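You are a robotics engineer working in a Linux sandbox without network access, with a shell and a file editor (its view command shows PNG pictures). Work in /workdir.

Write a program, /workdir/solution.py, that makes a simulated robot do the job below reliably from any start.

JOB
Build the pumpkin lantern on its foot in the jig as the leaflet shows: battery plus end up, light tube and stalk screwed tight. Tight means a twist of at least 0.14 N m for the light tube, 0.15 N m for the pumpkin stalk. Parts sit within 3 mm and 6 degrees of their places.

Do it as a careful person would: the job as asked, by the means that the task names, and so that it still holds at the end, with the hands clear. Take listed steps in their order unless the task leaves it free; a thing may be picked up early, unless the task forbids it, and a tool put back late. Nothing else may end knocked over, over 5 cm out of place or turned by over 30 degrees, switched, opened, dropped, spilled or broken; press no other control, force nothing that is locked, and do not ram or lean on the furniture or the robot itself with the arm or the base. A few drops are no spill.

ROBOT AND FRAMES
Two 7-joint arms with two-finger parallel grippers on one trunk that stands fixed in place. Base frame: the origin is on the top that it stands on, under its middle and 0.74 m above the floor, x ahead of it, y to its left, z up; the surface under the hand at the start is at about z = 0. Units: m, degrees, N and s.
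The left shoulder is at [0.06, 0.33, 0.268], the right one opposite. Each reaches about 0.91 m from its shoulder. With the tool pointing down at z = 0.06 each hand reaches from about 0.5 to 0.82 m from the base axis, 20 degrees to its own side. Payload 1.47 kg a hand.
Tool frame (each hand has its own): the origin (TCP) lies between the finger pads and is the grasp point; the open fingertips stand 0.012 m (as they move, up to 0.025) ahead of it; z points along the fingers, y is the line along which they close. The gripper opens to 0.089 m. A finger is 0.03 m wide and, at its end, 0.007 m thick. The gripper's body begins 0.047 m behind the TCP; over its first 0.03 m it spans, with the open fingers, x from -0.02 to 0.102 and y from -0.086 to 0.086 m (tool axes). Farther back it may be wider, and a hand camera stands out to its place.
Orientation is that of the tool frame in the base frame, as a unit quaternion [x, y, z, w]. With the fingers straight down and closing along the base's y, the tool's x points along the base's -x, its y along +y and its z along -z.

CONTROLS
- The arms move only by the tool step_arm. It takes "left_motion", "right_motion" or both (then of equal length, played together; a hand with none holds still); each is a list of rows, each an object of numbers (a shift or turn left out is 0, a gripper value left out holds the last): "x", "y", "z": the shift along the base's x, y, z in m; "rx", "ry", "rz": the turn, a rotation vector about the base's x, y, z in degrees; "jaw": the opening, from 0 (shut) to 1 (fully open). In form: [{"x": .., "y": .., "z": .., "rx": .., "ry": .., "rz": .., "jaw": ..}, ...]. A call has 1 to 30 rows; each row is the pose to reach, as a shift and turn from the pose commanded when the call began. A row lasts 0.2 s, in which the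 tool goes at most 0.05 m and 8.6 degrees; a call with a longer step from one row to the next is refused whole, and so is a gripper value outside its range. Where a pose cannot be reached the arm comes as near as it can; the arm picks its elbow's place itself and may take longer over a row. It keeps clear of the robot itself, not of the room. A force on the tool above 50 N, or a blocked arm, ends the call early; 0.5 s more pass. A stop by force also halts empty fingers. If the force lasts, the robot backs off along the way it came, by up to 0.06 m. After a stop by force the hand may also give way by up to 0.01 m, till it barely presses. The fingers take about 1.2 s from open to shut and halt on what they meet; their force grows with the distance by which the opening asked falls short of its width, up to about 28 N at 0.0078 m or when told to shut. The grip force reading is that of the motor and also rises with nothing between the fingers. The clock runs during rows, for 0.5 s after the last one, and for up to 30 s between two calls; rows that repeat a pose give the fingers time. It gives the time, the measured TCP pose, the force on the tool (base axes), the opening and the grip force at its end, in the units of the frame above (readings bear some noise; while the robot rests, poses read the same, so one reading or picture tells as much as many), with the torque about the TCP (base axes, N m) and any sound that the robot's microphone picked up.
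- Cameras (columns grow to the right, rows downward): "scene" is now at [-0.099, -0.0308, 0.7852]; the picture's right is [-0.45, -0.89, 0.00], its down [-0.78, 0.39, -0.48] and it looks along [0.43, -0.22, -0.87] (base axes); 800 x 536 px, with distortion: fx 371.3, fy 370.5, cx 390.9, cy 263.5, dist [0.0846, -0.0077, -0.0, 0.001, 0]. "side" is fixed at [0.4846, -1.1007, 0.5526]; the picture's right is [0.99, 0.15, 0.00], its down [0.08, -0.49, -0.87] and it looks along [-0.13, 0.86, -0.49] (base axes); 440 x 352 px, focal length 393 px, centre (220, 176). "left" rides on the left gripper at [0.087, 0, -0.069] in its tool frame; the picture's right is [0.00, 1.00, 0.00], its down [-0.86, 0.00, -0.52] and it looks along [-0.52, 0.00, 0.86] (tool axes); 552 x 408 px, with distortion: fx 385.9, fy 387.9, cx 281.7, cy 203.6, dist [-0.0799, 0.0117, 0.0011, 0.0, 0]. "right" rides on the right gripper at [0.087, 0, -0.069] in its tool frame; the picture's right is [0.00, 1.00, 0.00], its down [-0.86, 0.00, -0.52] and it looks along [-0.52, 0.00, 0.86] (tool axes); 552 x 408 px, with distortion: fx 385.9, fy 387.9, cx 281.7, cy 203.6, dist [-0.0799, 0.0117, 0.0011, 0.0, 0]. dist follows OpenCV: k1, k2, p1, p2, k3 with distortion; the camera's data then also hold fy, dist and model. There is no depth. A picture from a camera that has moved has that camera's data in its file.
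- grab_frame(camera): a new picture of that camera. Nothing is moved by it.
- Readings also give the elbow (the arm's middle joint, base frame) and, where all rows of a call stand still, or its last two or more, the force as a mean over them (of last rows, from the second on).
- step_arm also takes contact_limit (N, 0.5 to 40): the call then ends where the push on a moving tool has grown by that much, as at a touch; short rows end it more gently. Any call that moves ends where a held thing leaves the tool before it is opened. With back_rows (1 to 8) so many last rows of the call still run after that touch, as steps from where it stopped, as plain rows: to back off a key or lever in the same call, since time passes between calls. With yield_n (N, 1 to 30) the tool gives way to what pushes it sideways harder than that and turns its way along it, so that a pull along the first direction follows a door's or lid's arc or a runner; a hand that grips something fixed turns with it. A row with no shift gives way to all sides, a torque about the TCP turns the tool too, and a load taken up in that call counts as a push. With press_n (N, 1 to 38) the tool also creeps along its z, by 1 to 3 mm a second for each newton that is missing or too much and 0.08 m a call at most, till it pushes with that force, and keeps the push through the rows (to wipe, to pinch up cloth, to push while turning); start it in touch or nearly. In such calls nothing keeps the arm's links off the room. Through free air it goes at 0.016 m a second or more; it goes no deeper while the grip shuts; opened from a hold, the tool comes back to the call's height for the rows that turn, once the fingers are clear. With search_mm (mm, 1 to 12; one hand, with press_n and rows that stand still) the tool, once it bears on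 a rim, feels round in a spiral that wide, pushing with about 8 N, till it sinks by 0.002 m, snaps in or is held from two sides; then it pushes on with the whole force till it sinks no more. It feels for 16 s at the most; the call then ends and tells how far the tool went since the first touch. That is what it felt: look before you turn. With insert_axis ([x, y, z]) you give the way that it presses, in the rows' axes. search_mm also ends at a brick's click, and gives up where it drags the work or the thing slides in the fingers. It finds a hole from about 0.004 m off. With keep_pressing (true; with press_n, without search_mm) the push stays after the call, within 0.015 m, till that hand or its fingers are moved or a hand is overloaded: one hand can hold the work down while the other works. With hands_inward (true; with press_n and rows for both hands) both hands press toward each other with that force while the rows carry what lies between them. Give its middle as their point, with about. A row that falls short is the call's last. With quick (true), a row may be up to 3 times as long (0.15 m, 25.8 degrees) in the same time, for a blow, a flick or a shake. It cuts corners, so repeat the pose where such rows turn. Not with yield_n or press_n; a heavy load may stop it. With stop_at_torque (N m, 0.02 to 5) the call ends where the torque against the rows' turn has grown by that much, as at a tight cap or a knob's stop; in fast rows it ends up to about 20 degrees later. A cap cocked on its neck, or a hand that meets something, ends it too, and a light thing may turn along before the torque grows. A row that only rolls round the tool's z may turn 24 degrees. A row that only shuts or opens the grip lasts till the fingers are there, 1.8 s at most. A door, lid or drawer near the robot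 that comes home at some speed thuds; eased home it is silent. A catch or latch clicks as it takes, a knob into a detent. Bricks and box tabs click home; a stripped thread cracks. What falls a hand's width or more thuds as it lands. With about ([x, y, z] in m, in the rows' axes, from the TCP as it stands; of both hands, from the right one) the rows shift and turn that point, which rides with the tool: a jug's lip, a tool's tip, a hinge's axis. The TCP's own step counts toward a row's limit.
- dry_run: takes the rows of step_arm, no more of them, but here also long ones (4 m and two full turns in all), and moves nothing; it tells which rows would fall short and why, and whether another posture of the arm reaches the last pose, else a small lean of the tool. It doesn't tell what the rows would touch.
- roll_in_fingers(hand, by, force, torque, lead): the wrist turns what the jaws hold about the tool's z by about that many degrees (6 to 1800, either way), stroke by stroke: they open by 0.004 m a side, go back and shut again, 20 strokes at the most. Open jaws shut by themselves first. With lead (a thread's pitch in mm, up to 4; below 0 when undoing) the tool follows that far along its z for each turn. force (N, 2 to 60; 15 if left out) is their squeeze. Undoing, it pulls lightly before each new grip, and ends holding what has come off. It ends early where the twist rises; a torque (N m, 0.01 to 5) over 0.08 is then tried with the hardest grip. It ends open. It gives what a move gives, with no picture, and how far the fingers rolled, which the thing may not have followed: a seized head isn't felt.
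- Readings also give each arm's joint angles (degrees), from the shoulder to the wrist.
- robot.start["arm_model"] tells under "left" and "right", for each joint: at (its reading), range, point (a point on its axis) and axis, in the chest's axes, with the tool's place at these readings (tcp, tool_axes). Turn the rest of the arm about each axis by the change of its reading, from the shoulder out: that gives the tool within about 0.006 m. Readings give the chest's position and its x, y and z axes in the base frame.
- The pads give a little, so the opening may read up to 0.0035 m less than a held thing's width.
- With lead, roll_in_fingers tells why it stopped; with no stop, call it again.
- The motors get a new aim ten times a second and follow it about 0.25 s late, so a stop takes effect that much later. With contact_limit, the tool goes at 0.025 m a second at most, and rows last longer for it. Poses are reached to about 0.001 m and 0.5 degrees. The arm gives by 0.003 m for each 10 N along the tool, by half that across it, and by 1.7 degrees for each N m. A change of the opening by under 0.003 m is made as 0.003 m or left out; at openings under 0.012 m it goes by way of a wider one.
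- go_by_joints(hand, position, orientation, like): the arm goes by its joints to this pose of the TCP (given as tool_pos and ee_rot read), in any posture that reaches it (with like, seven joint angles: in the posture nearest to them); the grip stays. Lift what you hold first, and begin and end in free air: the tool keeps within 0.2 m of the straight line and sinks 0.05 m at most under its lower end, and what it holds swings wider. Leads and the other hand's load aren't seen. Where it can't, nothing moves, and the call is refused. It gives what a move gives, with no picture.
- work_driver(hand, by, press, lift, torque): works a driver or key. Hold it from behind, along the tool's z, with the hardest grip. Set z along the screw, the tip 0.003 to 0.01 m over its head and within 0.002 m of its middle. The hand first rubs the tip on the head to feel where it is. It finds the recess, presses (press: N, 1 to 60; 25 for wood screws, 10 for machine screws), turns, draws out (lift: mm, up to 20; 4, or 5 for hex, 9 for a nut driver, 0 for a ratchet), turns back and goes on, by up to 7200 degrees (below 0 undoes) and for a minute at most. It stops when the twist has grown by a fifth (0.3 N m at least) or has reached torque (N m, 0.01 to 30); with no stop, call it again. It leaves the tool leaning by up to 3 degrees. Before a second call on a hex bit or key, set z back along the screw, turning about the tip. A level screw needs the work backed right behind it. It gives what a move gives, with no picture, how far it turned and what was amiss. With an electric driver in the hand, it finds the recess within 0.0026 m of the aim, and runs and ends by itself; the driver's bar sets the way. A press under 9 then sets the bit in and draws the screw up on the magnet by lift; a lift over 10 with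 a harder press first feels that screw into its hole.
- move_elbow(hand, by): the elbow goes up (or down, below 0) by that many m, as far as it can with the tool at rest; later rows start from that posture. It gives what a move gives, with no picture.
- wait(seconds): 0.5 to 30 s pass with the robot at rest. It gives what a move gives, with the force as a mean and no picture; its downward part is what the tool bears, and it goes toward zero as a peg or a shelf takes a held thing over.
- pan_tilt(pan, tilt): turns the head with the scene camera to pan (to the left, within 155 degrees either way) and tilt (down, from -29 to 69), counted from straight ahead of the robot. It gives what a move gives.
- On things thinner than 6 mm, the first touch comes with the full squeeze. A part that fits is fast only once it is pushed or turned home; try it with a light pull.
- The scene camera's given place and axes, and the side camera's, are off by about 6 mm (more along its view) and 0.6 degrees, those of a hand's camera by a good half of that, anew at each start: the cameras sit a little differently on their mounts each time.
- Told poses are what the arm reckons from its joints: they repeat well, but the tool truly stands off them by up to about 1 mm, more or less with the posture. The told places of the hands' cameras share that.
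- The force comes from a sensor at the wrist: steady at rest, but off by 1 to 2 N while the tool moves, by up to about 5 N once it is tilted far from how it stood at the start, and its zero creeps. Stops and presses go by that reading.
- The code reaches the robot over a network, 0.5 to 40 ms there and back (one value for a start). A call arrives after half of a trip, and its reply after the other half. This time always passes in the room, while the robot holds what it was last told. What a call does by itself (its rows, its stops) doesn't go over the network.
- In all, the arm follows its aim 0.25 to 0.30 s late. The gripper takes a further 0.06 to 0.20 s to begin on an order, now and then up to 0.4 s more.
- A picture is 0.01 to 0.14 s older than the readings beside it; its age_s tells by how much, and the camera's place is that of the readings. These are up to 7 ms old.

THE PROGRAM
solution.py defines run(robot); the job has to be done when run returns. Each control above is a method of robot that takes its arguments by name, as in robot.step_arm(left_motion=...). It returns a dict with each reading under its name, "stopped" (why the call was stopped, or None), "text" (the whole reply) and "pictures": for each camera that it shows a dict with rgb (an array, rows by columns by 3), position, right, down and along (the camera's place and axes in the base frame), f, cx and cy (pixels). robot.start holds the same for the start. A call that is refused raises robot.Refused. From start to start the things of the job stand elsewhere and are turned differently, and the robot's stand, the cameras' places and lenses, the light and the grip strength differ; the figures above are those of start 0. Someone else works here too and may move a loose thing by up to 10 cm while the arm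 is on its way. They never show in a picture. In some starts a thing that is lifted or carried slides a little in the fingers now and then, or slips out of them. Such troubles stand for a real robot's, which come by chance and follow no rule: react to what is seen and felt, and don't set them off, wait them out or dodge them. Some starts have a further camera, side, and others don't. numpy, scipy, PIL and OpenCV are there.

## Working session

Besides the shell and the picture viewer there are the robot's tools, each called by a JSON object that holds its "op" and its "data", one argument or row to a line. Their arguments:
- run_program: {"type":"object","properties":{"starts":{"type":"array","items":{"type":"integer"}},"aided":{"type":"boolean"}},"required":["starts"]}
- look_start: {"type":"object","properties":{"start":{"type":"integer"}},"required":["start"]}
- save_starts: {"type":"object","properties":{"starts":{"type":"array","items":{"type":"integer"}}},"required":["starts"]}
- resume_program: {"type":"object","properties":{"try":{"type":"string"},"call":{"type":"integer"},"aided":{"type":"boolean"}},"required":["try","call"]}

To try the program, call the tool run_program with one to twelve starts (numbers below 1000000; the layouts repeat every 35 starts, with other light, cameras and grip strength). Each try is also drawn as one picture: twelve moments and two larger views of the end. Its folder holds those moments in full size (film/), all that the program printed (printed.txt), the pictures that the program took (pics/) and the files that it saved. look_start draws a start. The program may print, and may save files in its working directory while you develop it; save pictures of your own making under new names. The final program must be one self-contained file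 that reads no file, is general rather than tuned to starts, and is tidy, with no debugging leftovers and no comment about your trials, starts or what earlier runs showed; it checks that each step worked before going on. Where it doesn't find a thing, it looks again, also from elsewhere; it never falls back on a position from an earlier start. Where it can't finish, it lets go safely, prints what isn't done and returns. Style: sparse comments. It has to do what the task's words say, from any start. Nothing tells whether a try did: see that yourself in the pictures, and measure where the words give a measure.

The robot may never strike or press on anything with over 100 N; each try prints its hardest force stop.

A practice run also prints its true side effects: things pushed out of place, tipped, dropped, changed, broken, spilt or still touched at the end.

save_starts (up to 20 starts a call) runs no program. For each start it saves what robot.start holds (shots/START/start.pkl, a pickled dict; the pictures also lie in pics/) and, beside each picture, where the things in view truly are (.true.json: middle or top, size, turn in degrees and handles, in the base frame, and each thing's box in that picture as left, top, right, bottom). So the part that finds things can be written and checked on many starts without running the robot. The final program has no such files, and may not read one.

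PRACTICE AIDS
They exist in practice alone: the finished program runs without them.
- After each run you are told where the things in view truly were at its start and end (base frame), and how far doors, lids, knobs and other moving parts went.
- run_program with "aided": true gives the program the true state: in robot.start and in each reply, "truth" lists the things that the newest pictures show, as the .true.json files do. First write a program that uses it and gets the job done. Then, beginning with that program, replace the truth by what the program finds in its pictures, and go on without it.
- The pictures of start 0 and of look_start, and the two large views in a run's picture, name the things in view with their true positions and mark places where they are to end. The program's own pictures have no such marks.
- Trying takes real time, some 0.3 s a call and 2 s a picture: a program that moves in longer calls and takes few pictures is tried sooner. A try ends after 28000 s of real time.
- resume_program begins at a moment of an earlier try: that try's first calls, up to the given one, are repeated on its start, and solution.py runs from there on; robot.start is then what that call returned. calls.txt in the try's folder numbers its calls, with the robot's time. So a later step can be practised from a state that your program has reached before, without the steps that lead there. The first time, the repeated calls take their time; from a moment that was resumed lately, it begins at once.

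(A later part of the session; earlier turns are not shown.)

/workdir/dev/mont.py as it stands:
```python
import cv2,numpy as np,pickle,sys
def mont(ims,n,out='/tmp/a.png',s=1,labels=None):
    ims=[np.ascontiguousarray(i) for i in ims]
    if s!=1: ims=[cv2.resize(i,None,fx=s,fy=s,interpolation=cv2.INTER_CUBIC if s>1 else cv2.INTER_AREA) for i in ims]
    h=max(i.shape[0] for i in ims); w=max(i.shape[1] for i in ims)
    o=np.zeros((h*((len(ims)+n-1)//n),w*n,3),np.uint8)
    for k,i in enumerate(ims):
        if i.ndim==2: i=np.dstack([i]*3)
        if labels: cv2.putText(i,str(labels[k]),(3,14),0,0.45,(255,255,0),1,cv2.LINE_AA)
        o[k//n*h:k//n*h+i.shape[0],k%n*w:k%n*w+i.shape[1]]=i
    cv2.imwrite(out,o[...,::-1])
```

```bash
cd /workdir/dev; cat f_rig.py g_scene.py
```

```text
from e_parts import *
#<<<


# ---------------------------------------------------------------- the robot

class Trouble(Exception):
    """A step did not work."""


class Rig:
    """Moves the arms clear of the room and takes pictures."""

    def __init__(self, robot):
        self.robot, self.state = robot, dict(robot.start)
        chest = np.array(self.state["chest position"])
        self.arms = {h: Arm(self.state["arm_model"][h], chest) for h in HANDS}
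        self.camera = {h: inv(self.tool(h)) @ Picture(self.state["pictures"][h]).told for h in HANDS}
        self.mount = {h: np.eye(4) for h in HANDS}
        self.tones = {}
        self.solids = {"mast": mast_points()}
        self.walls = [(EX, -0.3)]
        self.things, self.held, self.lost = [], {h: None for h in HANDS}, None
        self.floor = 0.15
        self.rng = np.random.default_rng(0)

    def call(self, name, **arguments):
        reply = getattr(self.robot, name)(**arguments)
        self.state.update(reply)
        NOW[0] = self.state["t"]  # DBG
        self.trace(name, arguments, reply)  # DBG
        if reply["stopped"] and "contact_limit" not in arguments: log("stopped", name, reply["stopped"])  # DBG
        if "sound" in reply["text"]: log("sound", [l for l in reply["text"].split("\n") if "sound" in l])  # DBG
        for hand, thing in self.held.items():
            if thing and self.width(hand) < thing.grasp.width / 2:
                self.held[hand], self.lost = None, (thing.kind, apply(self.tool(hand), thing.centre()))
                raise Trouble(f"the {thing.kind.name} slipped out of the {hand} hand")
        return reply

    def attempt(self, step, *arguments):
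        """Runs one step and tells whether it worked."""
        try:
            step(*arguments)
            return True
        except Exception as why:
            print(f"{step.__name__}: {why}")
            self.snapshot(step, why)  # DBG
            return False

    def tool(self, hand):
        return frame(self.state[hand + "_tool_pos"], Rotation.from_quat(self.state[hand + "_ee_rot"]).as_matrix())

    def joints(self, hand):
        return np.radians(self.state[hand + "_joint angles"])

    def width(self, hand):
        return self.state[hand + "_grip_width"]

    def force(self, hand):
        return np.array(self.state[hand + "_ft_force"])

    def balls(self, q, hand):
        arm = self.arms[hand]
        return np.column_stack([arm.spheres(arm.links(q[None]))[0], arm.radii])

    def develop(self, data, camera):
        pic = Picture(data)
        if camera in HANDS:
            pic.hand, pic.tool, pic.pose = camera, pic.told @ inv(self.camera[camera]), pic.told @ self.mount[camera]
        globe = unit(box_points([-1, -1, -1], [1, 1, 1], 0.7))
        for hand in HANDS:
            boxes = hand_boxes(self.width(hand))
            block_boxes(pic, self.tool(hand), boxes[:6] if hand == camera else boxes)
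            for *centre, radius in self.balls(self.joints(hand), hand):
                block(pic, centre + 1.1 * radius * globe)
        mast = self.solids["mast"]
        for lo, hi in ((0, 0.08), (0.08, 0.116), (0.116, 0.3), (0.25, 0.6)):
            block(pic, mast[(mast[:, 2] > lo) & (mast[:, 2] < hi)])
        tone = table_tone(pic)
        tones = self.tones.setdefault(camera, [])
        if tone is not None:
            tones.append(tone)
        usual = np.median(tones, 0) if tones else np.full(3, 125.0)
        pic.tone = usual / usual[1] * (usual if tone is None else tone)[1]
        return pic

    def picture(self, camera):
        for _ in range(3 * (camera in HANDS)):
            before = self.tool(camera)
            self.call("wait", seconds=0.5)
            if gap(before, self.tool(camera))[0] < 0.0025:
                break
        reply = self.robot.grab_frame(camera=camera)
        self.truth = reply.get("truth")  # DBG
        return self.develop(reply["pictures"][camera], camera)

    def space(self, hand, width=None, load="held", skip=(), other=None, **margins):
        """The obstacles for one arm; other is a planned (joints, tool pose, opening) of the second arm."""
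        second = OTHER[hand]
        q, tool, opening = other or (self.joints(second), self.tool(second), self.width(second))
        points = [apply(tool, hand_points(opening))] + [p for name, p in self.solids.items() if name not in skip]
        points += [apply(t.pose, t.kind.points) for t in self.things if t not in skip]
        theirs, mine = self.held[second], self.held[hand]
        if theirs and "held" not in skip:
            points.append(apply(tool @ theirs.pose, theirs.kind.points))
        if isinstance(load, str):
            load = apply(mine.pose, mine.kind.hull) if mine else None
        margins.setdefault("floor", self.floor)
        return Space(self.arms[hand], np.vstack(points), self.balls(q, second), self.walls,
                     self.width(hand) if width is None else width, load, **margins)

    def ranked(self, hand, goals, space, costs=0.0):
        """Clear postures for these tool poses, best first, as (cost, index of the goal, joints)."""
        goals = np.asarray(goals)
        costs = np.zeros(len(goals)) + costs
        free = np.flatnonzero(space.hand_slack(goals) >= 0)
        if not len(free):
            return []
        arm = self.arms[hand]
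        q, index = arm.postures(goals[free])
        if not len(q):
            return []
        index, slack = free[index], space.slack(q)
        cost = costs[index] + arm.strain(q) + 0.25 * np.abs(q - self.joints(hand)).max(1)
        return [(cost[k], index[k], q[k]) for k in np.argsort(cost) if slack[k] >= 0]

    def travel(self, hand, goal, q, space=None):
        """Goes by a planned way to this pose and posture; False if there is none."""
        space = space or self.space(hand)
        for attempt in range(3):
            path = space.route(self.joints(hand), q, self.rng, plain=not attempt)
            if path is None:
                return False
            if self.follow(hand, path, goal):
                return True
        return False

    def follow(self, hand, path, goal):
        """Goes through these postures, halving each stretch that bends too much or is refused; False if one is missed."""
        while path:
            here = self.joints(hand)
            tools = self.arms[hand].tool(np.linspace(here, path[0], 11))
            points, T = tools[:, :3, 3], tools[-1] if len(path) > 1 else goal
            if (np.linalg.norm(points - np.linspace(points[0], points[-1], 11), axis=1).max() > 0.12
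                    or min(points[0, 2], points[-1, 2]) - points[:, 2].min() > 0.03):
                path.insert(0, (here + path[0]) / 2)
                continue
            try:
                reply = self.call("go_by_joints", hand=hand, position=T[:3, 3].tolist(), like=np.degrees(path[0]).tolist(),
                                  orientation=Rotation.from_matrix(T[:3, :3]).as_quat().tolist())
            except self.robot.Refused:
                log("refused", hand, np.degrees(here).round(), np.degrees(path[0]).round())  # DBG
                if np.abs(path[0] - here).max() < 0.25:
                    return False
                path.insert(0, (here + path[0]) / 2)
                continue
            if np.abs(self.joints(hand) - path[0]).max() > 0.5: log("posture", np.degrees(self.joints(hand)).round(), np.degrees(path[0]).round())  # DBG
            if reply["stopped"]:
                raise Trouble(f"the {hand} arm stopped on its way: {reply['stopped']}")
            if np.abs(self.joints(hand) - path.pop(0)).max() > 0.45:
                return False
        return True

    def go(self, hand, goals, costs=0.0, space=None):
        """Goes to the best of these poses that can be reached; gives its index or None."""
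        space = space or self.space(hand)
        for _, index, q in self.ranked(hand, goals, space, costs)[:4]:
            if self.travel(hand, goals[index], q, space):
                return index
        return None

    def line(self, hand, goal, step=0.02, **options):
        """Moves the tool straight to a pose."""
        here = self.tool(hand)
        distance, degrees = gap(here, goal)
        n = int(np.clip(np.ceil(max(distance / step, degrees / 6)), 1, 30))
        whole = np.r_[goal[:3, 3] - here[:3, 3], np.degrees(rotvec(goal[:3, :3] @ here[:3, :3].T))]
        rows = [dict(zip(("x", "y", "z", "rx", "ry", "rz"), (whole * (k + 1) / n).tolist())) for k in range(n)]
        return self.call("step_arm", **{hand + "_motion": rows}, **options)

    def jaw(self, hand, width):
        self.call("step_arm", **{hand + "_motion": [{"jaw": float(np.clip(width / OPEN, 0, 1))}]})
        return self.width(hand)

    def view_pose(self, hand, target, distance, azimuth, slant):
        """The tool pose from which the camera looks at a point along this azimuth, so many degrees off the plumb."""
        R = turn(np.cross(EZ, heading(azimuth)), -slant) @ axes(-EZ, np.cross(EZ, heading(azimuth)))
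        return frame(target - distance * R[:, 2], R) @ inv(self.camera[hand])
from f_rig import *
#<<<


# ---------------------------------------------------------------- knowing the table

class Scene(Rig):
    """Finds the leaflet, the foot and the parts, and keeps track of them."""

    def __init__(self, robot):
        super().__init__(robot)
        self.leaflet, self.foot, self.in_vain, self.doubts = None, {}, [], []
        self.cells = np.stack(np.meshgrid(np.arange(-0.1, 0.85, 0.004), np.arange(-0.7, 0.7, 0.004), [0.018]), -1)[:, :, 0]
        self.votes = np.zeros(self.cells.shape[:2])

    def set_leaflet(self, pose):
        self.leaflet = flat(*pose)
        self.solids["leaflet"] = apply(self.leaflet, leaflet_points())
        # The wall behind it runs square to the foot, and nearly so to the leaflet.
        backs = [T[:3, 1] for T in self.foot.values()] or [turn(EZ, a) @ self.leaflet[:3, 1] for a in (-5, 5)]
        self.walls = [(EX, -0.3)] + [(-back, -back @ self.leaflet[:3, 3] - 0.085) for back in backs]

    def asides(self, hand, spot):
        """Each (joints, tool pose, opening) in which this arm leaves room for the other one's work at a spot, the best first."""
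        arm, here = self.arms[hand], self.joints(hand)
        q = np.radians([[a, b, 0, c, 0, 180 - b - c, np.degrees(here[6])]
                        for a in range(-120, 51, 10) for b, c in ((-50, 145), (-38, 135), (-22, 128))])
        q = np.vstack([q, here])
        tools, top = arm.tool(q), [*spot[:2], 0.45]
        work = np.vstack([np.linspace([*spot[:2], 0.05], top, 9), np.linspace(top, self.arms[OTHER[hand]].shoulder + 0.25 * EZ, 9)])
        body = np.hstack([arm.spheres(arm.links(q))[:, arm.link >= 2], tools[:, None, :3, 3] + np.outer([0, 0.05, 0.1], EZ)])
        room = cKDTree(work).query(body)[0]
        cost = np.exp(-room / 0.09).sum(1) + 15 * np.maximum(0.25 - room.min(1), 0) + 0.15 * np.abs(q - here).max(1)
        clear = (self.space(hand, other=self.folded(OTHER[hand])).slack(q) >= 0) & (abs(tools[:, 1, 3]) < 0.62)
        cost[-1] += -0.15 if clear[-1] and tools[-1, 2, 3] > 0.24 else 9
        clear[-1] = True
        return [(q[i], tools[i], self.width(hand)) for i in np.argsort(cost) if clear[i]]

    def folded(self, hand):
        q = np.radians([-30.0, -38, 0, 135, 0, 83, 0])
        return q, self.arms[hand].tool(q)[0], OPEN

    def make_room(self, hand, spot):
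        """Takes the other arm out of the way of this hand's work at a spot."""
        other = OTHER[hand]
        for q, tool, _ in self.asides(other, spot)[:5]:
            if np.abs(q - self.joints(other)).max() < 0.02 or self.travel(other, tool, q):
                return

    def view(self, hand, target, choices):
        """A picture from the best (distance, azimuth, slant, cost) that can be reached, or None."""
        goals = [self.view_pose(hand, target, *c[:3]) for c in choices]
        if self.go(hand, goals, [c[3] for c in choices]) is None:
            return None
        return self.picture(hand)

    def settle(self):
        """Finds the leaflet and the foot, and sets each hand's camera right on the foot."""
        pic = self.picture("scene")
        pose, contrast = find_leaflet(pic)
        for pan, tilt in ((0, 45), (35, 50), (-35, 50)):
            if contrast < 0.05:
                self.call("pan_tilt", pan=pan, tilt=tilt)
                pic = self.picture("scene")
                pose, contrast = find_leaflet(pic)
        if contrast < 0.04:
            raise Trouble("the leaflet was not found")
        self.set_leaflet(pose)
        spot = apply(self.leaflet, (0, -0.3, 0))
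        foot, score = find_foot(pic, spot, 0.16)
        spot = foot[:3, 3] if score > 0.15 else spot
        for hand in self.by_distance(spot):
            self.make_room(hand, spot)
            spot = self.calibrate(hand, spot)
        ahead = bearing(self.leaflet[:3, 1])
        pic = self.view(hand, apply(self.leaflet, (0, -0.03, 0.11)),
                        [(d, ahead + a, s, abs(a) / 30 + abs(s - 50) / 20) for d in (0.42, 0.48)
                         for a in (-30, -15, 0, 15, 30) for s in (35, 50, 60)])
        better, contrast = find_leaflet(pic, pose) if pic else (None, 0)
        self.set_leaflet(better if contrast > 0.04 else pose)

    def by_distance(self, spot):
        return sorted(HANDS, key=lambda h: np.linalg.norm(self.tool(h)[:2, 3] - spot[:2]))

    def by_shoulder(self, spot):
        return sorted(HANDS, key=lambda h: np.linalg.norm(self.arms[h].shoulder - spot))

    def foot_views(self, hand, spot, ways):
        """Pictures of the foot from about these (azimuth off the arm's line, slant)."""
        out = bearing(spot - self.arms[hand].shoulder)
        pics = [self.view(hand, spot, [(d, out + azimuth + a, slant + s, abs(a) / 20 - s / 10 + 10 * d)
                                       for d in (0.23, 0.27, 0.31, 0.35) for a in (-40, -20, 0, 20, 40) for s in (0, -12)])
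                for azimuth, slant in ways]
        return [pic for pic in pics if pic]

    def calibrate(self, hand, spot):
        out = bearing(spot - self.arms[hand].shoulder)
        for distance in (0.24, 0.32, 0.42):
            pic = self.view(hand, spot, [(distance, out + a, s, abs(a) / 90) for a in range(-90, 91, 30) for s in (10, 25)])
            foot, score = find_foot(pic, spot, distance / 2) if pic else (None, 0)
            if score > 0.15:
                break
        else:
            raise Trouble("the foot was not found")
        pics = [pic] + self.foot_views(hand, foot[:3, 3], ((0, 45), (-90, 30), (180, 20), (90, 30)))
        foot, mount, share = fit_foot(pics, foot, True)
        log("cal", hand, len(pics), round(share, 2), mount[:3, 3] * 1000, np.degrees(rotvec(mount[:3, :3])), foot[:3, 3] * 1000, bearing(foot[:3, 0]))  # DBG
        if share < 0.4:
            raise Trouble("the foot could not be measured")
        foot = foot @ flat(0, 0, 60 * np.round(wrap(bearing(self.leaflet[:3, 0]) - bearing(foot[:3, 0])) / 60))
        self.foot[hand], self.mount[hand], self.lens = foot, mount, pic
        self.solids["foot"] = apply(foot, np.vstack([
            lathe([(20, r) for r in range(5, 66, 6)], 60).reshape(-1, 3), lathe([(10, 63), (32, 11)], 60).reshape(-1, 3)]))
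        self.observe([pic])
        return foot[:3, 3]

    def remeasure_foot(self):
        """The foot has some play in the jig."""
        for hand in self.by_distance(self.foot["left"][:3, 3]):
            self.make_room(hand, self.foot[hand][:3, 3])
            pics = self.foot_views(hand, self.foot[hand][:3, 3], ((-90, 25), (90, 25)))
            for pic in pics:
                self.screen(pic)
            foot, _, share = fit_foot(pics, self.foot[hand]) if pics else (None, None, 0)
            if pics: log("foot", hand, len(pics), round(share, 2), (inv(self.foot[hand]) @ foot)[:3, 3] * 1000, bearing((inv(self.foot[hand]) @ foot)[:3, 0]))  # DBG
            if share > 0.6:
                self.foot[hand] = foot

    def screen(self, pic, but=()):
        """Enters the leaflet, the assembled parts and those in the hands in a picture, once."""
        if pic.fixed is not None:
            return
        slope = BOARD[3] - BOARD[0]
        face = frame(BOARD[0], axes(np.cross(EX, slope), EX))
        block_boxes(pic, self.leaflet @ face, np.array([[[-0.004, -0.003, -0.12], [0.424, np.linalg.norm(slope) + 0.008, -0.004]]]))
        pic.fixed = pic.hidden
        for foot in self.foot.values():
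            block(pic, apply(foot, [0.032 * EZ]), SOCKET.mask(pic, foot))
        poses = [(t, t.pose) for t in self.things if t.placed] + [(t, self.tool(h) @ t.pose) for h, t in self.held.items() if t]
        for thing, T in poses:
            if thing not in but:
                mask = thing.kind.shape.mask(pic, T)
                block(pic, apply(T, thing.kind.centre[None]), mask)
                pic.parts[thing.kind.name] = pic.parts.get(thing.kind.name, 0) | grown(mask, 7)

    def on_table(self, points):
        x, y, _ = apply(inv(self.leaflet), points).T
        return (abs(x) < 0.72) & (y > -0.76) & (y < 0.16) & (points[:, 0] > -0.12) & (self.reach(points) < 0.86)

    def reach(self, points):
        return np.min([np.linalg.norm((points - arm.shoulder)[:, :2], axis=1) for arm in self.arms.values()], axis=0)

    def credit(self, thing):
        """How well a loose part fits its pictures, less what speaks against it: lying off the top, or a grip in vain."""
        height = apply(thing.pose, thing.kind.hull)[:, 2].min()
        misses = sum(kind is thing.kind and gap(T, thing.pose)[0] < 0.008 and angle(T[:3, 2], thing.pose[:3, 2]) < 20
                     for kind, T in self.in_vain)
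        return thing.quality - 4 * np.clip(height - 0.005, 0, 0.02) - 0.08 * misses

    def observe(self, pics):
        """Brings the list of loose parts up to date with these pictures."""
        for pic in pics:
            self.screen(pic)
        taken = [np.zeros_like(pic.hidden) for pic in pics]

        def claim(thing):
            for pic, mask in zip(pics, taken):
                mask |= grown(thing.kind.shape.mask(pic, thing.pose), 7)

        for thing in [t for t in self.things if not t.placed]:
            if agreement(thing.kind, pics, [thing.pose])[0][0] > 0.45:
                better = refit(thing.kind, pics, thing.pose)
                if self.credit(better) < 0.86:
                    other = locate(thing.kind, pics, pics[0].project(thing.centre()), self.rng, self.credit, True)
                    better = max(better, other, key=self.credit)
                if better.quality > thing.kind.least and np.linalg.norm(better.centre() - thing.centre()) < 0.025:
                    if len(pics) > 1 or better.quality * better.shown > 0.9 * thing.quality * thing.shown:
                        thing.pose, thing.quality, thing.shown = better.pose, better.quality, better.shown
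                elif agreement(thing.kind, pics, [thing.pose])[1][0] < 0.5 or len(pics) > 1 and thing.quality < 0.6:
                    close = np.linalg.norm(pics[0].pose[:3, 3] - thing.centre()) < 0.37
                    if close or thing.quality < 0.6:
                        self.things.remove(thing)
                        continue
                    thing.quality -= 0.2
            claim(thing)
        for kind in KINDS:
            if sum(t.kind is kind and t.placed for t in self.things) < kind.count:
                for k, pic in enumerate(pics):
                    self.discover(kind, pics[k:] + pics[:k], taken[k], claim)
        self.things.sort(key=lambda t: -t.placed - t.quality * t.shown)
        self.things = [t for i, t in enumerate(self.things) if t.placed or not any(
            u.kind is t.kind and np.linalg.norm(u.centre() - t.centre()) < 0.02 for u in self.things[:i])]
        for pic, mask in zip(pics, taken):
            self.map_wood(pic, mask)

    def discover(self, kind, pics, taken, claim):
        pic = pics[0]
        name, depth = kind.mark
        missing = sum(t.kind is kind for t in self.things) < kind.count
        patches = (unexplained(pic, kind) > 0) & (missing | (pic.hidden == 0))
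        for _ in range(10):
            free = closed(patches & (taken == 0), 3)
            _, labels, stats, _ = cv2.connectedComponentsWithStats(free)
            inner = cv2.distanceTransform(free, cv2.DIST_L2, 3)
            pixel = np.array(cv2.minMaxLoc(cv2.GaussianBlur(inner, (0, 0), 2))[3])
            spot = pic.on_plane([pixel], 0.015)
            scale = pic.focal[0] / np.linalg.norm(spot - pic.pose[:3, 3])
            if inner.max() < 2:
                return
            patch = labels == labels[pixel[1], pixel[0]]
            area = stats[labels[pixel[1], pixel[0]], cv2.CC_STAT_AREA] / (kind.radius * scale) ** 2
            if self.on_table(spot)[0] and inner.max() > depth * scale and 0.08 < area < 7 * kind.count:
                thing = locate(kind, pics, pixel, self.rng, self.credit, missing)
                mask = kind.shape.mask(pic, thing.pose)
                halo = grown(mask, 17) > grown(mask, 7)
                spill = colour(pic, name)[halo & ((pic.hidden | taken) == 0)].sum() / max(halo.sum(), 1)
                if thing.quality > kind.least and thing.shown > (0.4 if kind is LOBE else 0.6) and (kind is LOBE or spill < 0.12):
                    self.things.append(thing)
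                    claim(thing)
                    if taken[pixel[1], pixel[0]]:
                        continue
                elif missing:
                    self.doubts.append((kind, spot[0], abs(np.log(area))))
            y, x = np.ogrid[:pic.size[1], :pic.size[0]]
            patches &= ~(patch & ((np.hypot(x - pixel[0], y - pixel[1]) < 0.7 * kind.radius * scale) | (area > 7 * kind.count)))

    def map_wood(self, pic, taken):
        """Racks and holders: the places that look wooden from all sides."""
        px = pic.project(self.cells)
        clear = pic.inside(px, 2) & (sample(pic.hidden | taken, px) == 0)
        wood = cv2.morphologyEx(colour(pic, "wood"), cv2.MORPH_OPEN, np.ones((3, 3), np.uint8))
        wood = sample(closed(wood, 11), px) > 0
        self.votes += clear * np.where(wood, 1, -2)
        tops = self.cells[self.votes > 0]
        self.solids["wood"] = np.vstack([tops, tops * [1, 1, 0.5]])

    def survey(self, found, slants):
        """Looks over the table, each time where least was seen, until found() is true."""
        cells = apply(self.leaflet, [(x, y, 0.01) for x in np.arange(-0.6, 0.61, 0.04) for y in np.arange(-0.66, 0.05, 0.04)
                                     if abs(x) > 0.22 or y < -0.1])
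        cells = cells[(cells[:, 0] > -0.1) & (np.linalg.norm(cells, axis=1) > 0.06)]
        targets = cells[spread(cells, 0.11)]
        need = np.exp(-(np.linalg.norm(cells - self.foot["left"][:3, 3], axis=1) / 0.6) ** 4)
        for hand in sorted(HANDS, key=lambda h: abs(self.tool(h)[1, 3])):
            if found():
                return
            self.make_room(hand, 0.35 * EX)
            shoulder = self.arms[hand].shoulder
            goals = np.array([self.view_pose(hand, t, 0.43 - slants[0] / 500, bearing(t - shoulder) + a, s)
                              for t in targets if t[1] * shoulder[1] > -0.04 for a in range(0, 360, 60) for s in slants])
            local = [apply(inv(T @ self.camera[hand]), cells) for T in goals]
            shown = np.array([self.lens.inside(self.lens.lens(p) + [0, 25], 55) * np.minimum(1, 0.5 / abs(p[:, 2])) ** 2
                              for p in local]) * np.where(cells[:, 1] * shoulder[1] > -0.02, 1, 0.25)
            for _ in range(6):
                gain = shown @ need
                best = [i for i in np.argsort(-gain)[:90] if gain[i] > 14]
                chosen = self.go(hand, goals[best], -6 * np.log(gain[best])) if best and not found() else None
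                if chosen is None:
                    break
                pic = self.picture(hand)
                self.observe([pic])
                px = pic.project(cells)
                need *= 1 - pic.inside(px, 30) * np.where(sample(pic.hidden, px) > 0, 0.3, 0.95)

    def inspect(self, hand, spot, azimuth, nearest=0.23):
        """A close picture of a spot, from about 60 degrees off this azimuth."""
        self.make_room(hand, spot)
        choices = [(nearest + d, azimuth + a, s, abs(abs(a) - 60) / 60 + abs(s - 28) / 20 + 8 * d)
                   for d in (0, 0.06, 0.13) for a in range(-180, 180, 30) for s in (15, 28, 45)]
        solids = cKDTree(np.vstack([self.solids["mast"], self.solids["leaflet"]]
                                   + [apply(t.pose, t.kind.points) for t in self.things if t.placed]))
        eyes = np.array([(self.view_pose(hand, spot, *c[:3]) @ self.camera[hand])[:3, 3] for c in choices])
        sight = solids.query(np.linspace(spot, eyes, 30)[3:], distance_upper_bound=0.05)[0].min(0)
        pic = self.view(hand, spot, [(*c[:3], c[3] + 150 * max(0.035 - s, 0)) for c, s in zip(choices, sight)])
        if pic is None:
            self.things = [t for t in self.things if t.placed or np.linalg.norm(t.centre() - spot) > 0.01]
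            raise Trouble(f"the {hand} hand cannot get a close look")
        self.observe([pic])
        return pic

    def look_for(self, kind, spot):
        """Looks at a spot from up to three sides for a missing part, which may lie there in any way."""
        hand = self.by_shoulder(spot)[0]
        below = np.vstack([spot * [1, 1, 0], self.solids["foot"]] + [apply(t.pose, t.kind.points) for t in self.things if t.placed])
        spot = np.r_[spot[:2], 0.01 + below[np.linalg.norm((below - spot)[:, :2], axis=1) < 0.04, 2].max()]
        known, pics = self.loose(kind), []
        while len(pics) < 3 and not any(t not in known and np.linalg.norm(t.centre() - spot) < 0.3 for t in self.loose(kind)):
            azimuth = bearing(pics[0].pose[:3, 2]) + 60 * (len(pics) - 1) if pics else self.rng.uniform(0, 360)
            pics.insert(0, self.inspect(hand, spot, azimuth, 0.29))
            if len(pics) > 1:
                self.observe(pics[:2])
        log("look_for", kind.name, spot, len(pics), [(t.centre(), round(t.quality, 2)) for t in self.loose(kind)])  # DBG

    def loose(self, kind):
        return [t for t in self.things if t.kind is kind and not t.placed]

    def find(self, kind):
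        """Makes sure that a loose part of this kind is known."""
        if self.lost:
            lost, self.lost = self.lost, None
            self.attempt(self.look_for, *lost)
        for slants in ((5, 22), (25, 40)):
            self.doubts.clear()
            self.survey(lambda: self.loose(kind), slants)
            spots = [self.foot["left"][:3, 3]] + [d[1] for d in sorted(self.doubts, key=lambda d: d[2]) if d[0] is kind]
            spots = [p for i, p in enumerate(spots) if all(np.linalg.norm(p - q) > 0.06 for q in spots[:i])]
            for spot in spots[:4]:
                if not self.loose(kind):
                    self.attempt(self.look_for, kind, spot)
        if not self.loose(kind):
            raise Trouble(f"no loose {kind.name} was found")
```

```bash
cd /workdir/dev; sed -n 268,306p h_hands.py; cat off.py; cut -c1-220 ../runs/044_start15/log.txt | grep -v "forces\|tighten\|] grip" | awk '/=== add \[.leaf/{p=1} p' | head -60; ls ../runs/044_start15
```

```text
    def nearest_grasp(self, thing, grasp, planned):
        """The grasp on the part as it is seen now, with the part's frame turned so that it is nearest to the plan."""
        wanted = planned @ inv(grasp.pose)
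        if thing.kind is LOBE:
            turns = [np.eye(4), frame(R=turn(EX, 180))]
        elif thing.kind is LEAF:
            turns = [np.eye(4)]
        else:
            turns = [flat(0, 0, bearing(thing.pose[:3, :3].T @ wanted[:3, 0]))]
        same = min((thing.pose @ T for T in turns), key=lambda T: gap(T, wanted)[1])
        if thing.kind is not STALK:
            thing.pose = same
        return same @ grasp.pose

    def measure(self, pics, holder):
        """The part that the holder has, as the pictures show it. It may have slid and swung between the pads."""
        thing, tool = self.held[holder], self.tool(holder)
        kind, pads = thing.kind, backed(tool, 0.008 - finger_reach(thing.grasp.width))
        for pic in pics:
            self.screen(pic, [thing])
        sigma = np.array([0.004, 0.0012, 0.004, 0.02, 0.12, 0.15 if kind in (LEAF, STALK) else 0.03])
        sigma += 0 if pics[0].hand == holder else np.repeat([0.001, 0.01], 3)
        seen = fit(kind, pics, tool @ thing.pose, pads, sigma)
        if seen.quality < 0.75:
            guess = tool @ thing.pose
            if not thing.grasp.final:
                sigma[3] = 0.12
                seen = max(seen, fit(kind, pics, guess, pads, sigma), key=lambda t: t.quality)
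            if len(pics) > 1:
                slides = np.stack(np.meshgrid(np.linspace(-0.012, 0.012, 7), 0, np.linspace(-0.012, 0.02, 9), 0,
                                              np.radians(np.arange(-84, 85, 6)), 0), -1).reshape(-1, 6)
                poses = np.array([moved(guess, pads, d) for d in slides])
                guess = poses[np.argmax(likeness(kind, pics, poses) - 0.002 * np.linalg.norm(slides / sigma, axis=1))]
            guess = shaken(kind, pics, guess, pads, sigma * [0.5, 0.5, 0.5, 0.5, 0.5, 1], self.rng)
            other = fit(kind, pics, guess, pads, sigma)
            seen = other if other.quality > seen.quality + 0.03 else seen
        d = inv(pads) @ seen.pose @ inv(tool @ thing.pose) @ pads  # DBG
        LOG.append(("held", self.state["t"], kind, [bare(p) for p in pics], seen.pose, pads, tool @ thing.pose, sigma))  # DBG
import sys; sys.path.insert(0,'/workdir/dev')
import os; os.chdir('/tmp')
import pickle,glob,re
from i_job import *
import a_geom
from mont import mont
OBJ={('k',k.name):k for k in KINDS}; OBJ.update({('g',k.name,i):g for k in KINDS for i,g in enumerate(GRASPS[k])})
def rich(o,seen):
    if isinstance(o,tuple):
        if o[0]=='OBJ': return OBJ.get(o[1])
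        if o[0]=='tuple': return tuple(rich(v,seen) for v in o[1])
        if o[1] not in seen:
            c={'Thing':Thing,'Picture':Picture}[o[0]]; x=seen[o[1]]=c.__new__(c); x.__dict__.update(rich(o[2],seen))
            if c is Picture: x.cache={}; x.__dict__.setdefault('parts',{}); x.__dict__.setdefault('fixed',x.hidden)
            else: x.__dict__.setdefault('pushed',[]); x.__dict__.setdefault('berth',0.003)
        return seen[o[1]]
    if isinstance(o,dict): return {k:rich(v,seen) for k,v in o.items()}
    if isinstance(o,list): return [rich(v,seen) for v in o]
    return o
class R: Refused=KeyError
def offline(run,snap=None):
    fs=sorted(glob.glob(f'/workdir/runs/{run}/snap_*.pkl'))
    f=f'/workdir/runs/{run}/end.pkl' if snap=='end' else fs[0] if snap is None else min(fs,key=lambda f:abs(int(f[-8:-4])-snap))
    d=rich(pickle.load(open(f,'rb')),{})
    r=R(); r.start=dict(d['state']); r.start['pictures']=pickle.load(open('/workdir/shots/0/start.pkl','rb'))['pictures']
    Job.versus=lambda s,t:''; Job.snapshot=lambda *a:None
    j=Job(r); j.__dict__.update(d); return j
def draw(kind,pic,T,size=330):
    pts,n=kind.outline(pic,T); px=pic.project(apply(T,pts)) if len(pts) else pic.size[None]/2
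    w=int(min(np.ptp(px,axis=0).max()/2+22,260)); c=(px.min(0)/2+px.max(0)/2).astype(int)-w; s=size/(2*w)
    im=(255*(pic.rgb/255.)**0.7).astype(np.uint8); cv2.drawContours(im,cv2.findContours(pic.hidden,cv2.RETR_LIST,cv2.CHAIN_APPROX_NONE)[0],-1,(160,0,160))
    im=cv2.warpAffine(im,np.array([[s,0,(0.5-c[0])*s-.5],[0,s,(0.5-c[1])*s-.5]]),(size,size),flags=cv2.INTER_CUBIC)
    for q in (px-c+.5)*s-.5: cv2.circle(im,tuple(np.round(q).astype(int)),0,(0,255,255))
    return im
def fits(j,n=4):
    ims=[];lab=[]
    for tag,t,kind,pics,T,*_ in j.LOG[-n:]:
        for p in pics: ims.append(draw(kind,p,T)); lab.append(f'{tag} {t:.0f} {p.hand}')
    mont(ims,4,labels=lab)
def runpic(j,run,n,width=0.0):
    import json
    f=glob.glob(f'/workdir/runs/{run}/pics/{n:03d}_*.png')[0]; d=json.load(open(f[:-3]+'json')); d['rgb']=cv2.imread(f)[...,::-1]; h=f[:-4].split('_')[-1]
    p=Picture(d); p.hand=h; p.tool=p.told@inv(j.camera[h]); p.pose=p.told@j.mount[h]; block_boxes(p,p.tool,hand_boxes(width)[:6])
    t=table_tone(p); u=np.median(j.tones[h],0); p.tone=u/u[1]*(u if t is None else t)[1]; return p
def runpics(run,t0,t1):
    ts={int(l.split()[0]):float(l.split()[1]) for l in open(f'/workdir/runs/{run}/calls.txt') if l[0].isdigit()}
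    ns=sorted(int(os.path.basename(f).split('_')[0]) for f in glob.glob(f'/workdir/runs/{run}/pics/*.png'))
    return [n for n in ns if t0<=ts.get(n,-1)<=t1]
if __name__=='__main__':
    j=offline(sys.argv[1],int(sys.argv[2]) if len(sys.argv)>2 else None); fits(j,int(sys.argv[3]) if len(sys.argv)>3 else 4)
    for t in j.things: print(t.kind.name,t.centre(),f'q{t.quality:.2f} s{t.shown:.2f}',t.placed,t.misses)
[728] === add ['leaf'] 2
[739] pick leaf right q0.86 d0.9 a0.2 tilt0 w0.022 True [ 0.38 -0.54  0.  ] [ 3.76 15.  ] | err [0.34 1.36 0.09] tilt 0/0
[748] held leaf right ['r'] q0.36 s0.61 [ 1.   -1.74  0.48] [-0.12 -1.73 -1.2 ] | err [-2.03  0.81 -0.27] tilt 2/1
[756] held leaf right ['r', 'l'] q0.22 s0.32 [ 0.32 -0.76  1.11] [ 0.05 -0.61  0.15] | err [-1.97 -0.4  -1.24] tilt 1/1
[756] TROUBLE add the leaf is not seen in the right hand | examine:1866 < bring:2137 < add:2385
[756] === add ['leaf'] 1
[758] held leaf right ['r'] q0.22 s0.64 [ 0.48 -0.79  1.08] [-0.06 -0.66  0.21] | err [-1.92 -0.27 -1.17] tilt 1/1
[764] held leaf right ['r', 'l'] q0.30 s0.42 [ 2.79 -1.14 -2.06] [0.01 3.28 0.52] | err [-0.7   2.32  1.26] tilt 3/1
[764] TROUBLE add the leaf is not seen in the right hand | examine:1866 < bring:2137 < add:2385
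[764] === add ['leaf'] 1
[767] held leaf right ['r'] q0.23 s0.64 [ 0.57 -0.69  1.08] [ 0.04 -0.07  0.48] | err [-1.84 -0.13 -1.3 ] tilt 0/1
[774] held leaf right ['r', 'l'] q0.16 s0.32 [ 0.53 -0.48  1.27] [ 0.04 -0.67  0.52] | err [-1.75 -0.35 -1.38] tilt 1/2
[774] TROUBLE add the leaf is not seen in the right hand | examine:1866 < bring:2137 < add:2385
[774] === add ['leaf'] 1
[778] held leaf right ['r'] q0.77 s0.61 [-0.29 -1.44  0.39] [ 0.06  1.43 -0.65] | err [-1.08  2.16 -0.92] tilt 1/2
[789] held leaf right ['r', 'l'] q0.29 s0.48 [ 0.47 -0.68  0.62] [ 0.19 -1.41  0.82] | err [-1.26  1.71 -0.69] tilt 1/2
[808] pick leaf right q0.81 d0.4 a0.4 tilt0 w0.022 True [ 0.4  -0.41  0.  ] [ 3.64 15.  ] | err [-0.67  2.13  0.12] tilt 0/0
[818] held leaf right ['r'] q0.67 s0.82 [ 0.15 -1.45  1.42] [ 0.03 -0.27 -0.2 ] | err [-2.08  0.49 -1.08] tilt 0/0
[822] down right [-0.39  0.53 18.43] F [0.6 0.  0.6] M [0.01 0.08 0.01] 0.0216 True []
[828] stopped step_arm stopped in row 5 (right hand): it sank and bears again, or is held from two sides; the commanded pose is now the measured one
[828] felt right [-1.25 -1.87 -2.08] F [ 0.3 -0.4  1.8] M [0.03 0.06 0.  ] 0.0216 True ['the right tool went since the first touch: [-0.0032, -0.0002, -0.0204]']
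[829] down right [-1.39 -1.47 -2.08] F [ 0.1 -0.3  1.7] M [0.04 0.09 0.  ] 0.0216 True []
[836] leaf q0.85 s1.00 yaw 28.5 [-0.29  1.46 -2.45] {'crown': -23.0, ' leaf': -63.0, ' tube': 63.0, 'stalk': 100.0, ' foot': -91.0} -91.8
[839] yaws [(' leaf', -63.0), (' tube', 63.0), (' foot', -91.0)] -91.8
[839] review [('lobe', 0.87), ('crown', 0.98), ('battery', 1.0), ('lobe', 1.0), ('lobe', 0.93), ('lobe', 1.0), ('lobe', 0.96), ('lobe', 0.92), ('leaf', 0.91)]
[839] === add ['stalk'] 1
[848] pick stalk right q0.77 d0.5 a0.0 tilt0 w0.023 True [ 0.52 -0.41  0.01] [13.76 15.  ] | err [-0.11  0.91  0.01] tilt 0/0
[858] held stalk right ['r'] q0.57 s0.90 [ 1.61 -1.47  0.42] [ 0.5  -0.38  1.23] | err [-0.32  2.25 -0.31] tilt 1/0
[865] held stalk right ['r', 'l'] q0.73 s0.59 [ 1.71 -1.5   0.14] [0.06 0.02 0.9 ] | err [-0.08  2.29  0.08] tilt 0/0
[870] down right [0.69 0.09 6.79] F [ 0.3 -0.7  0.9] M [0.09 0.1  0.01] 0.024 True []
[870] recentre (np.float64(0.002209235194675387), np.float64(0.34369120695692335))
[936] roll right [  0.49   0.25 180.71] F [ 0.3 -0.3  0.5] M [ 0.06  0.04 -0.01] 0.036 False ['fingers rolled: 1080.0', 'strokes: 7']
[998] roll right [ -0.52   0.72 181.01] F [ 0.4 -0.2  0.4] M [0.04 0.07 0.  ] 0.0364 False ['fingers rolled: 900.0', 'strokes: 6']
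[1031] stopped roll_in_fingers the twist at the wrist rose to the torque asked for
[1031] roll right [ -0.08  -0.57 180.81] F [ 0.4 -0.1  0.4] M [ 0.02  0.05 -0.01] 0.0348 True ['fingers rolled: 183.0', 'strokes: 4']
[1048] proud -0.45298844814323225 True
[1050] === add [] 0
[1053] leaf q0.95 s0.51 yaw 26.4 [ 0.66  1.08 -0.9 ] {'crown': -22.0, ' leaf': -66.0, ' tube': 62.0, 'stalk': 164.0, ' foot': -92.0} -91.8
[1064] turned right [ 30.79   0.9  151.61] F [ 2.2 -1.2  0.7] M [0.04 0.08 0.07] 0.032 False []
[1069] leaf q0.95 s0.51 yaw 0.3 [ 1.02  0.82 -1.27] {'crown': -26.0, ' leaf': -92.0, ' tube': 62.0, 'stalk': 139.0, ' foot': -92.0} -91.8
[1072] yaws [(' leaf', -92.0), (' tube', 62.0), (' foot', -92.0)] -91.8
[1072] review [('leaf', 0.87), ('lobe', 0.86), ('crown', 0.94), ('battery', 1.0), ('lobe', 1.0), ('lobe', 0.96), ('lobe', 1.0), ('lobe', 0.94), ('lobe', 0.9)]
[1074] cpu 107.281171829 wall 9084.395498037338 1507.6807205677032 MB 263
[1074] TROUBLE run None | 
calls.txt
end.pkl
film
film.png
log.txt
moves.txt
pics
printed.txt
snap_0756.pkl
snap_0764.pkl
snap_0774.pkl
solution.py
step_0000.pkl
step_0091.pkl
step_0129.pkl
step_0345.pkl
step_0400.pkl
step_0453.pkl
step_0512.pkl
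step_0567.pkl
step_0624.pkl
step_0694.pkl
step_0728.pkl
step_0756.pkl
step_0764.pkl
step_0774.pkl
step_0839.pkl
step_1050.pkl
```

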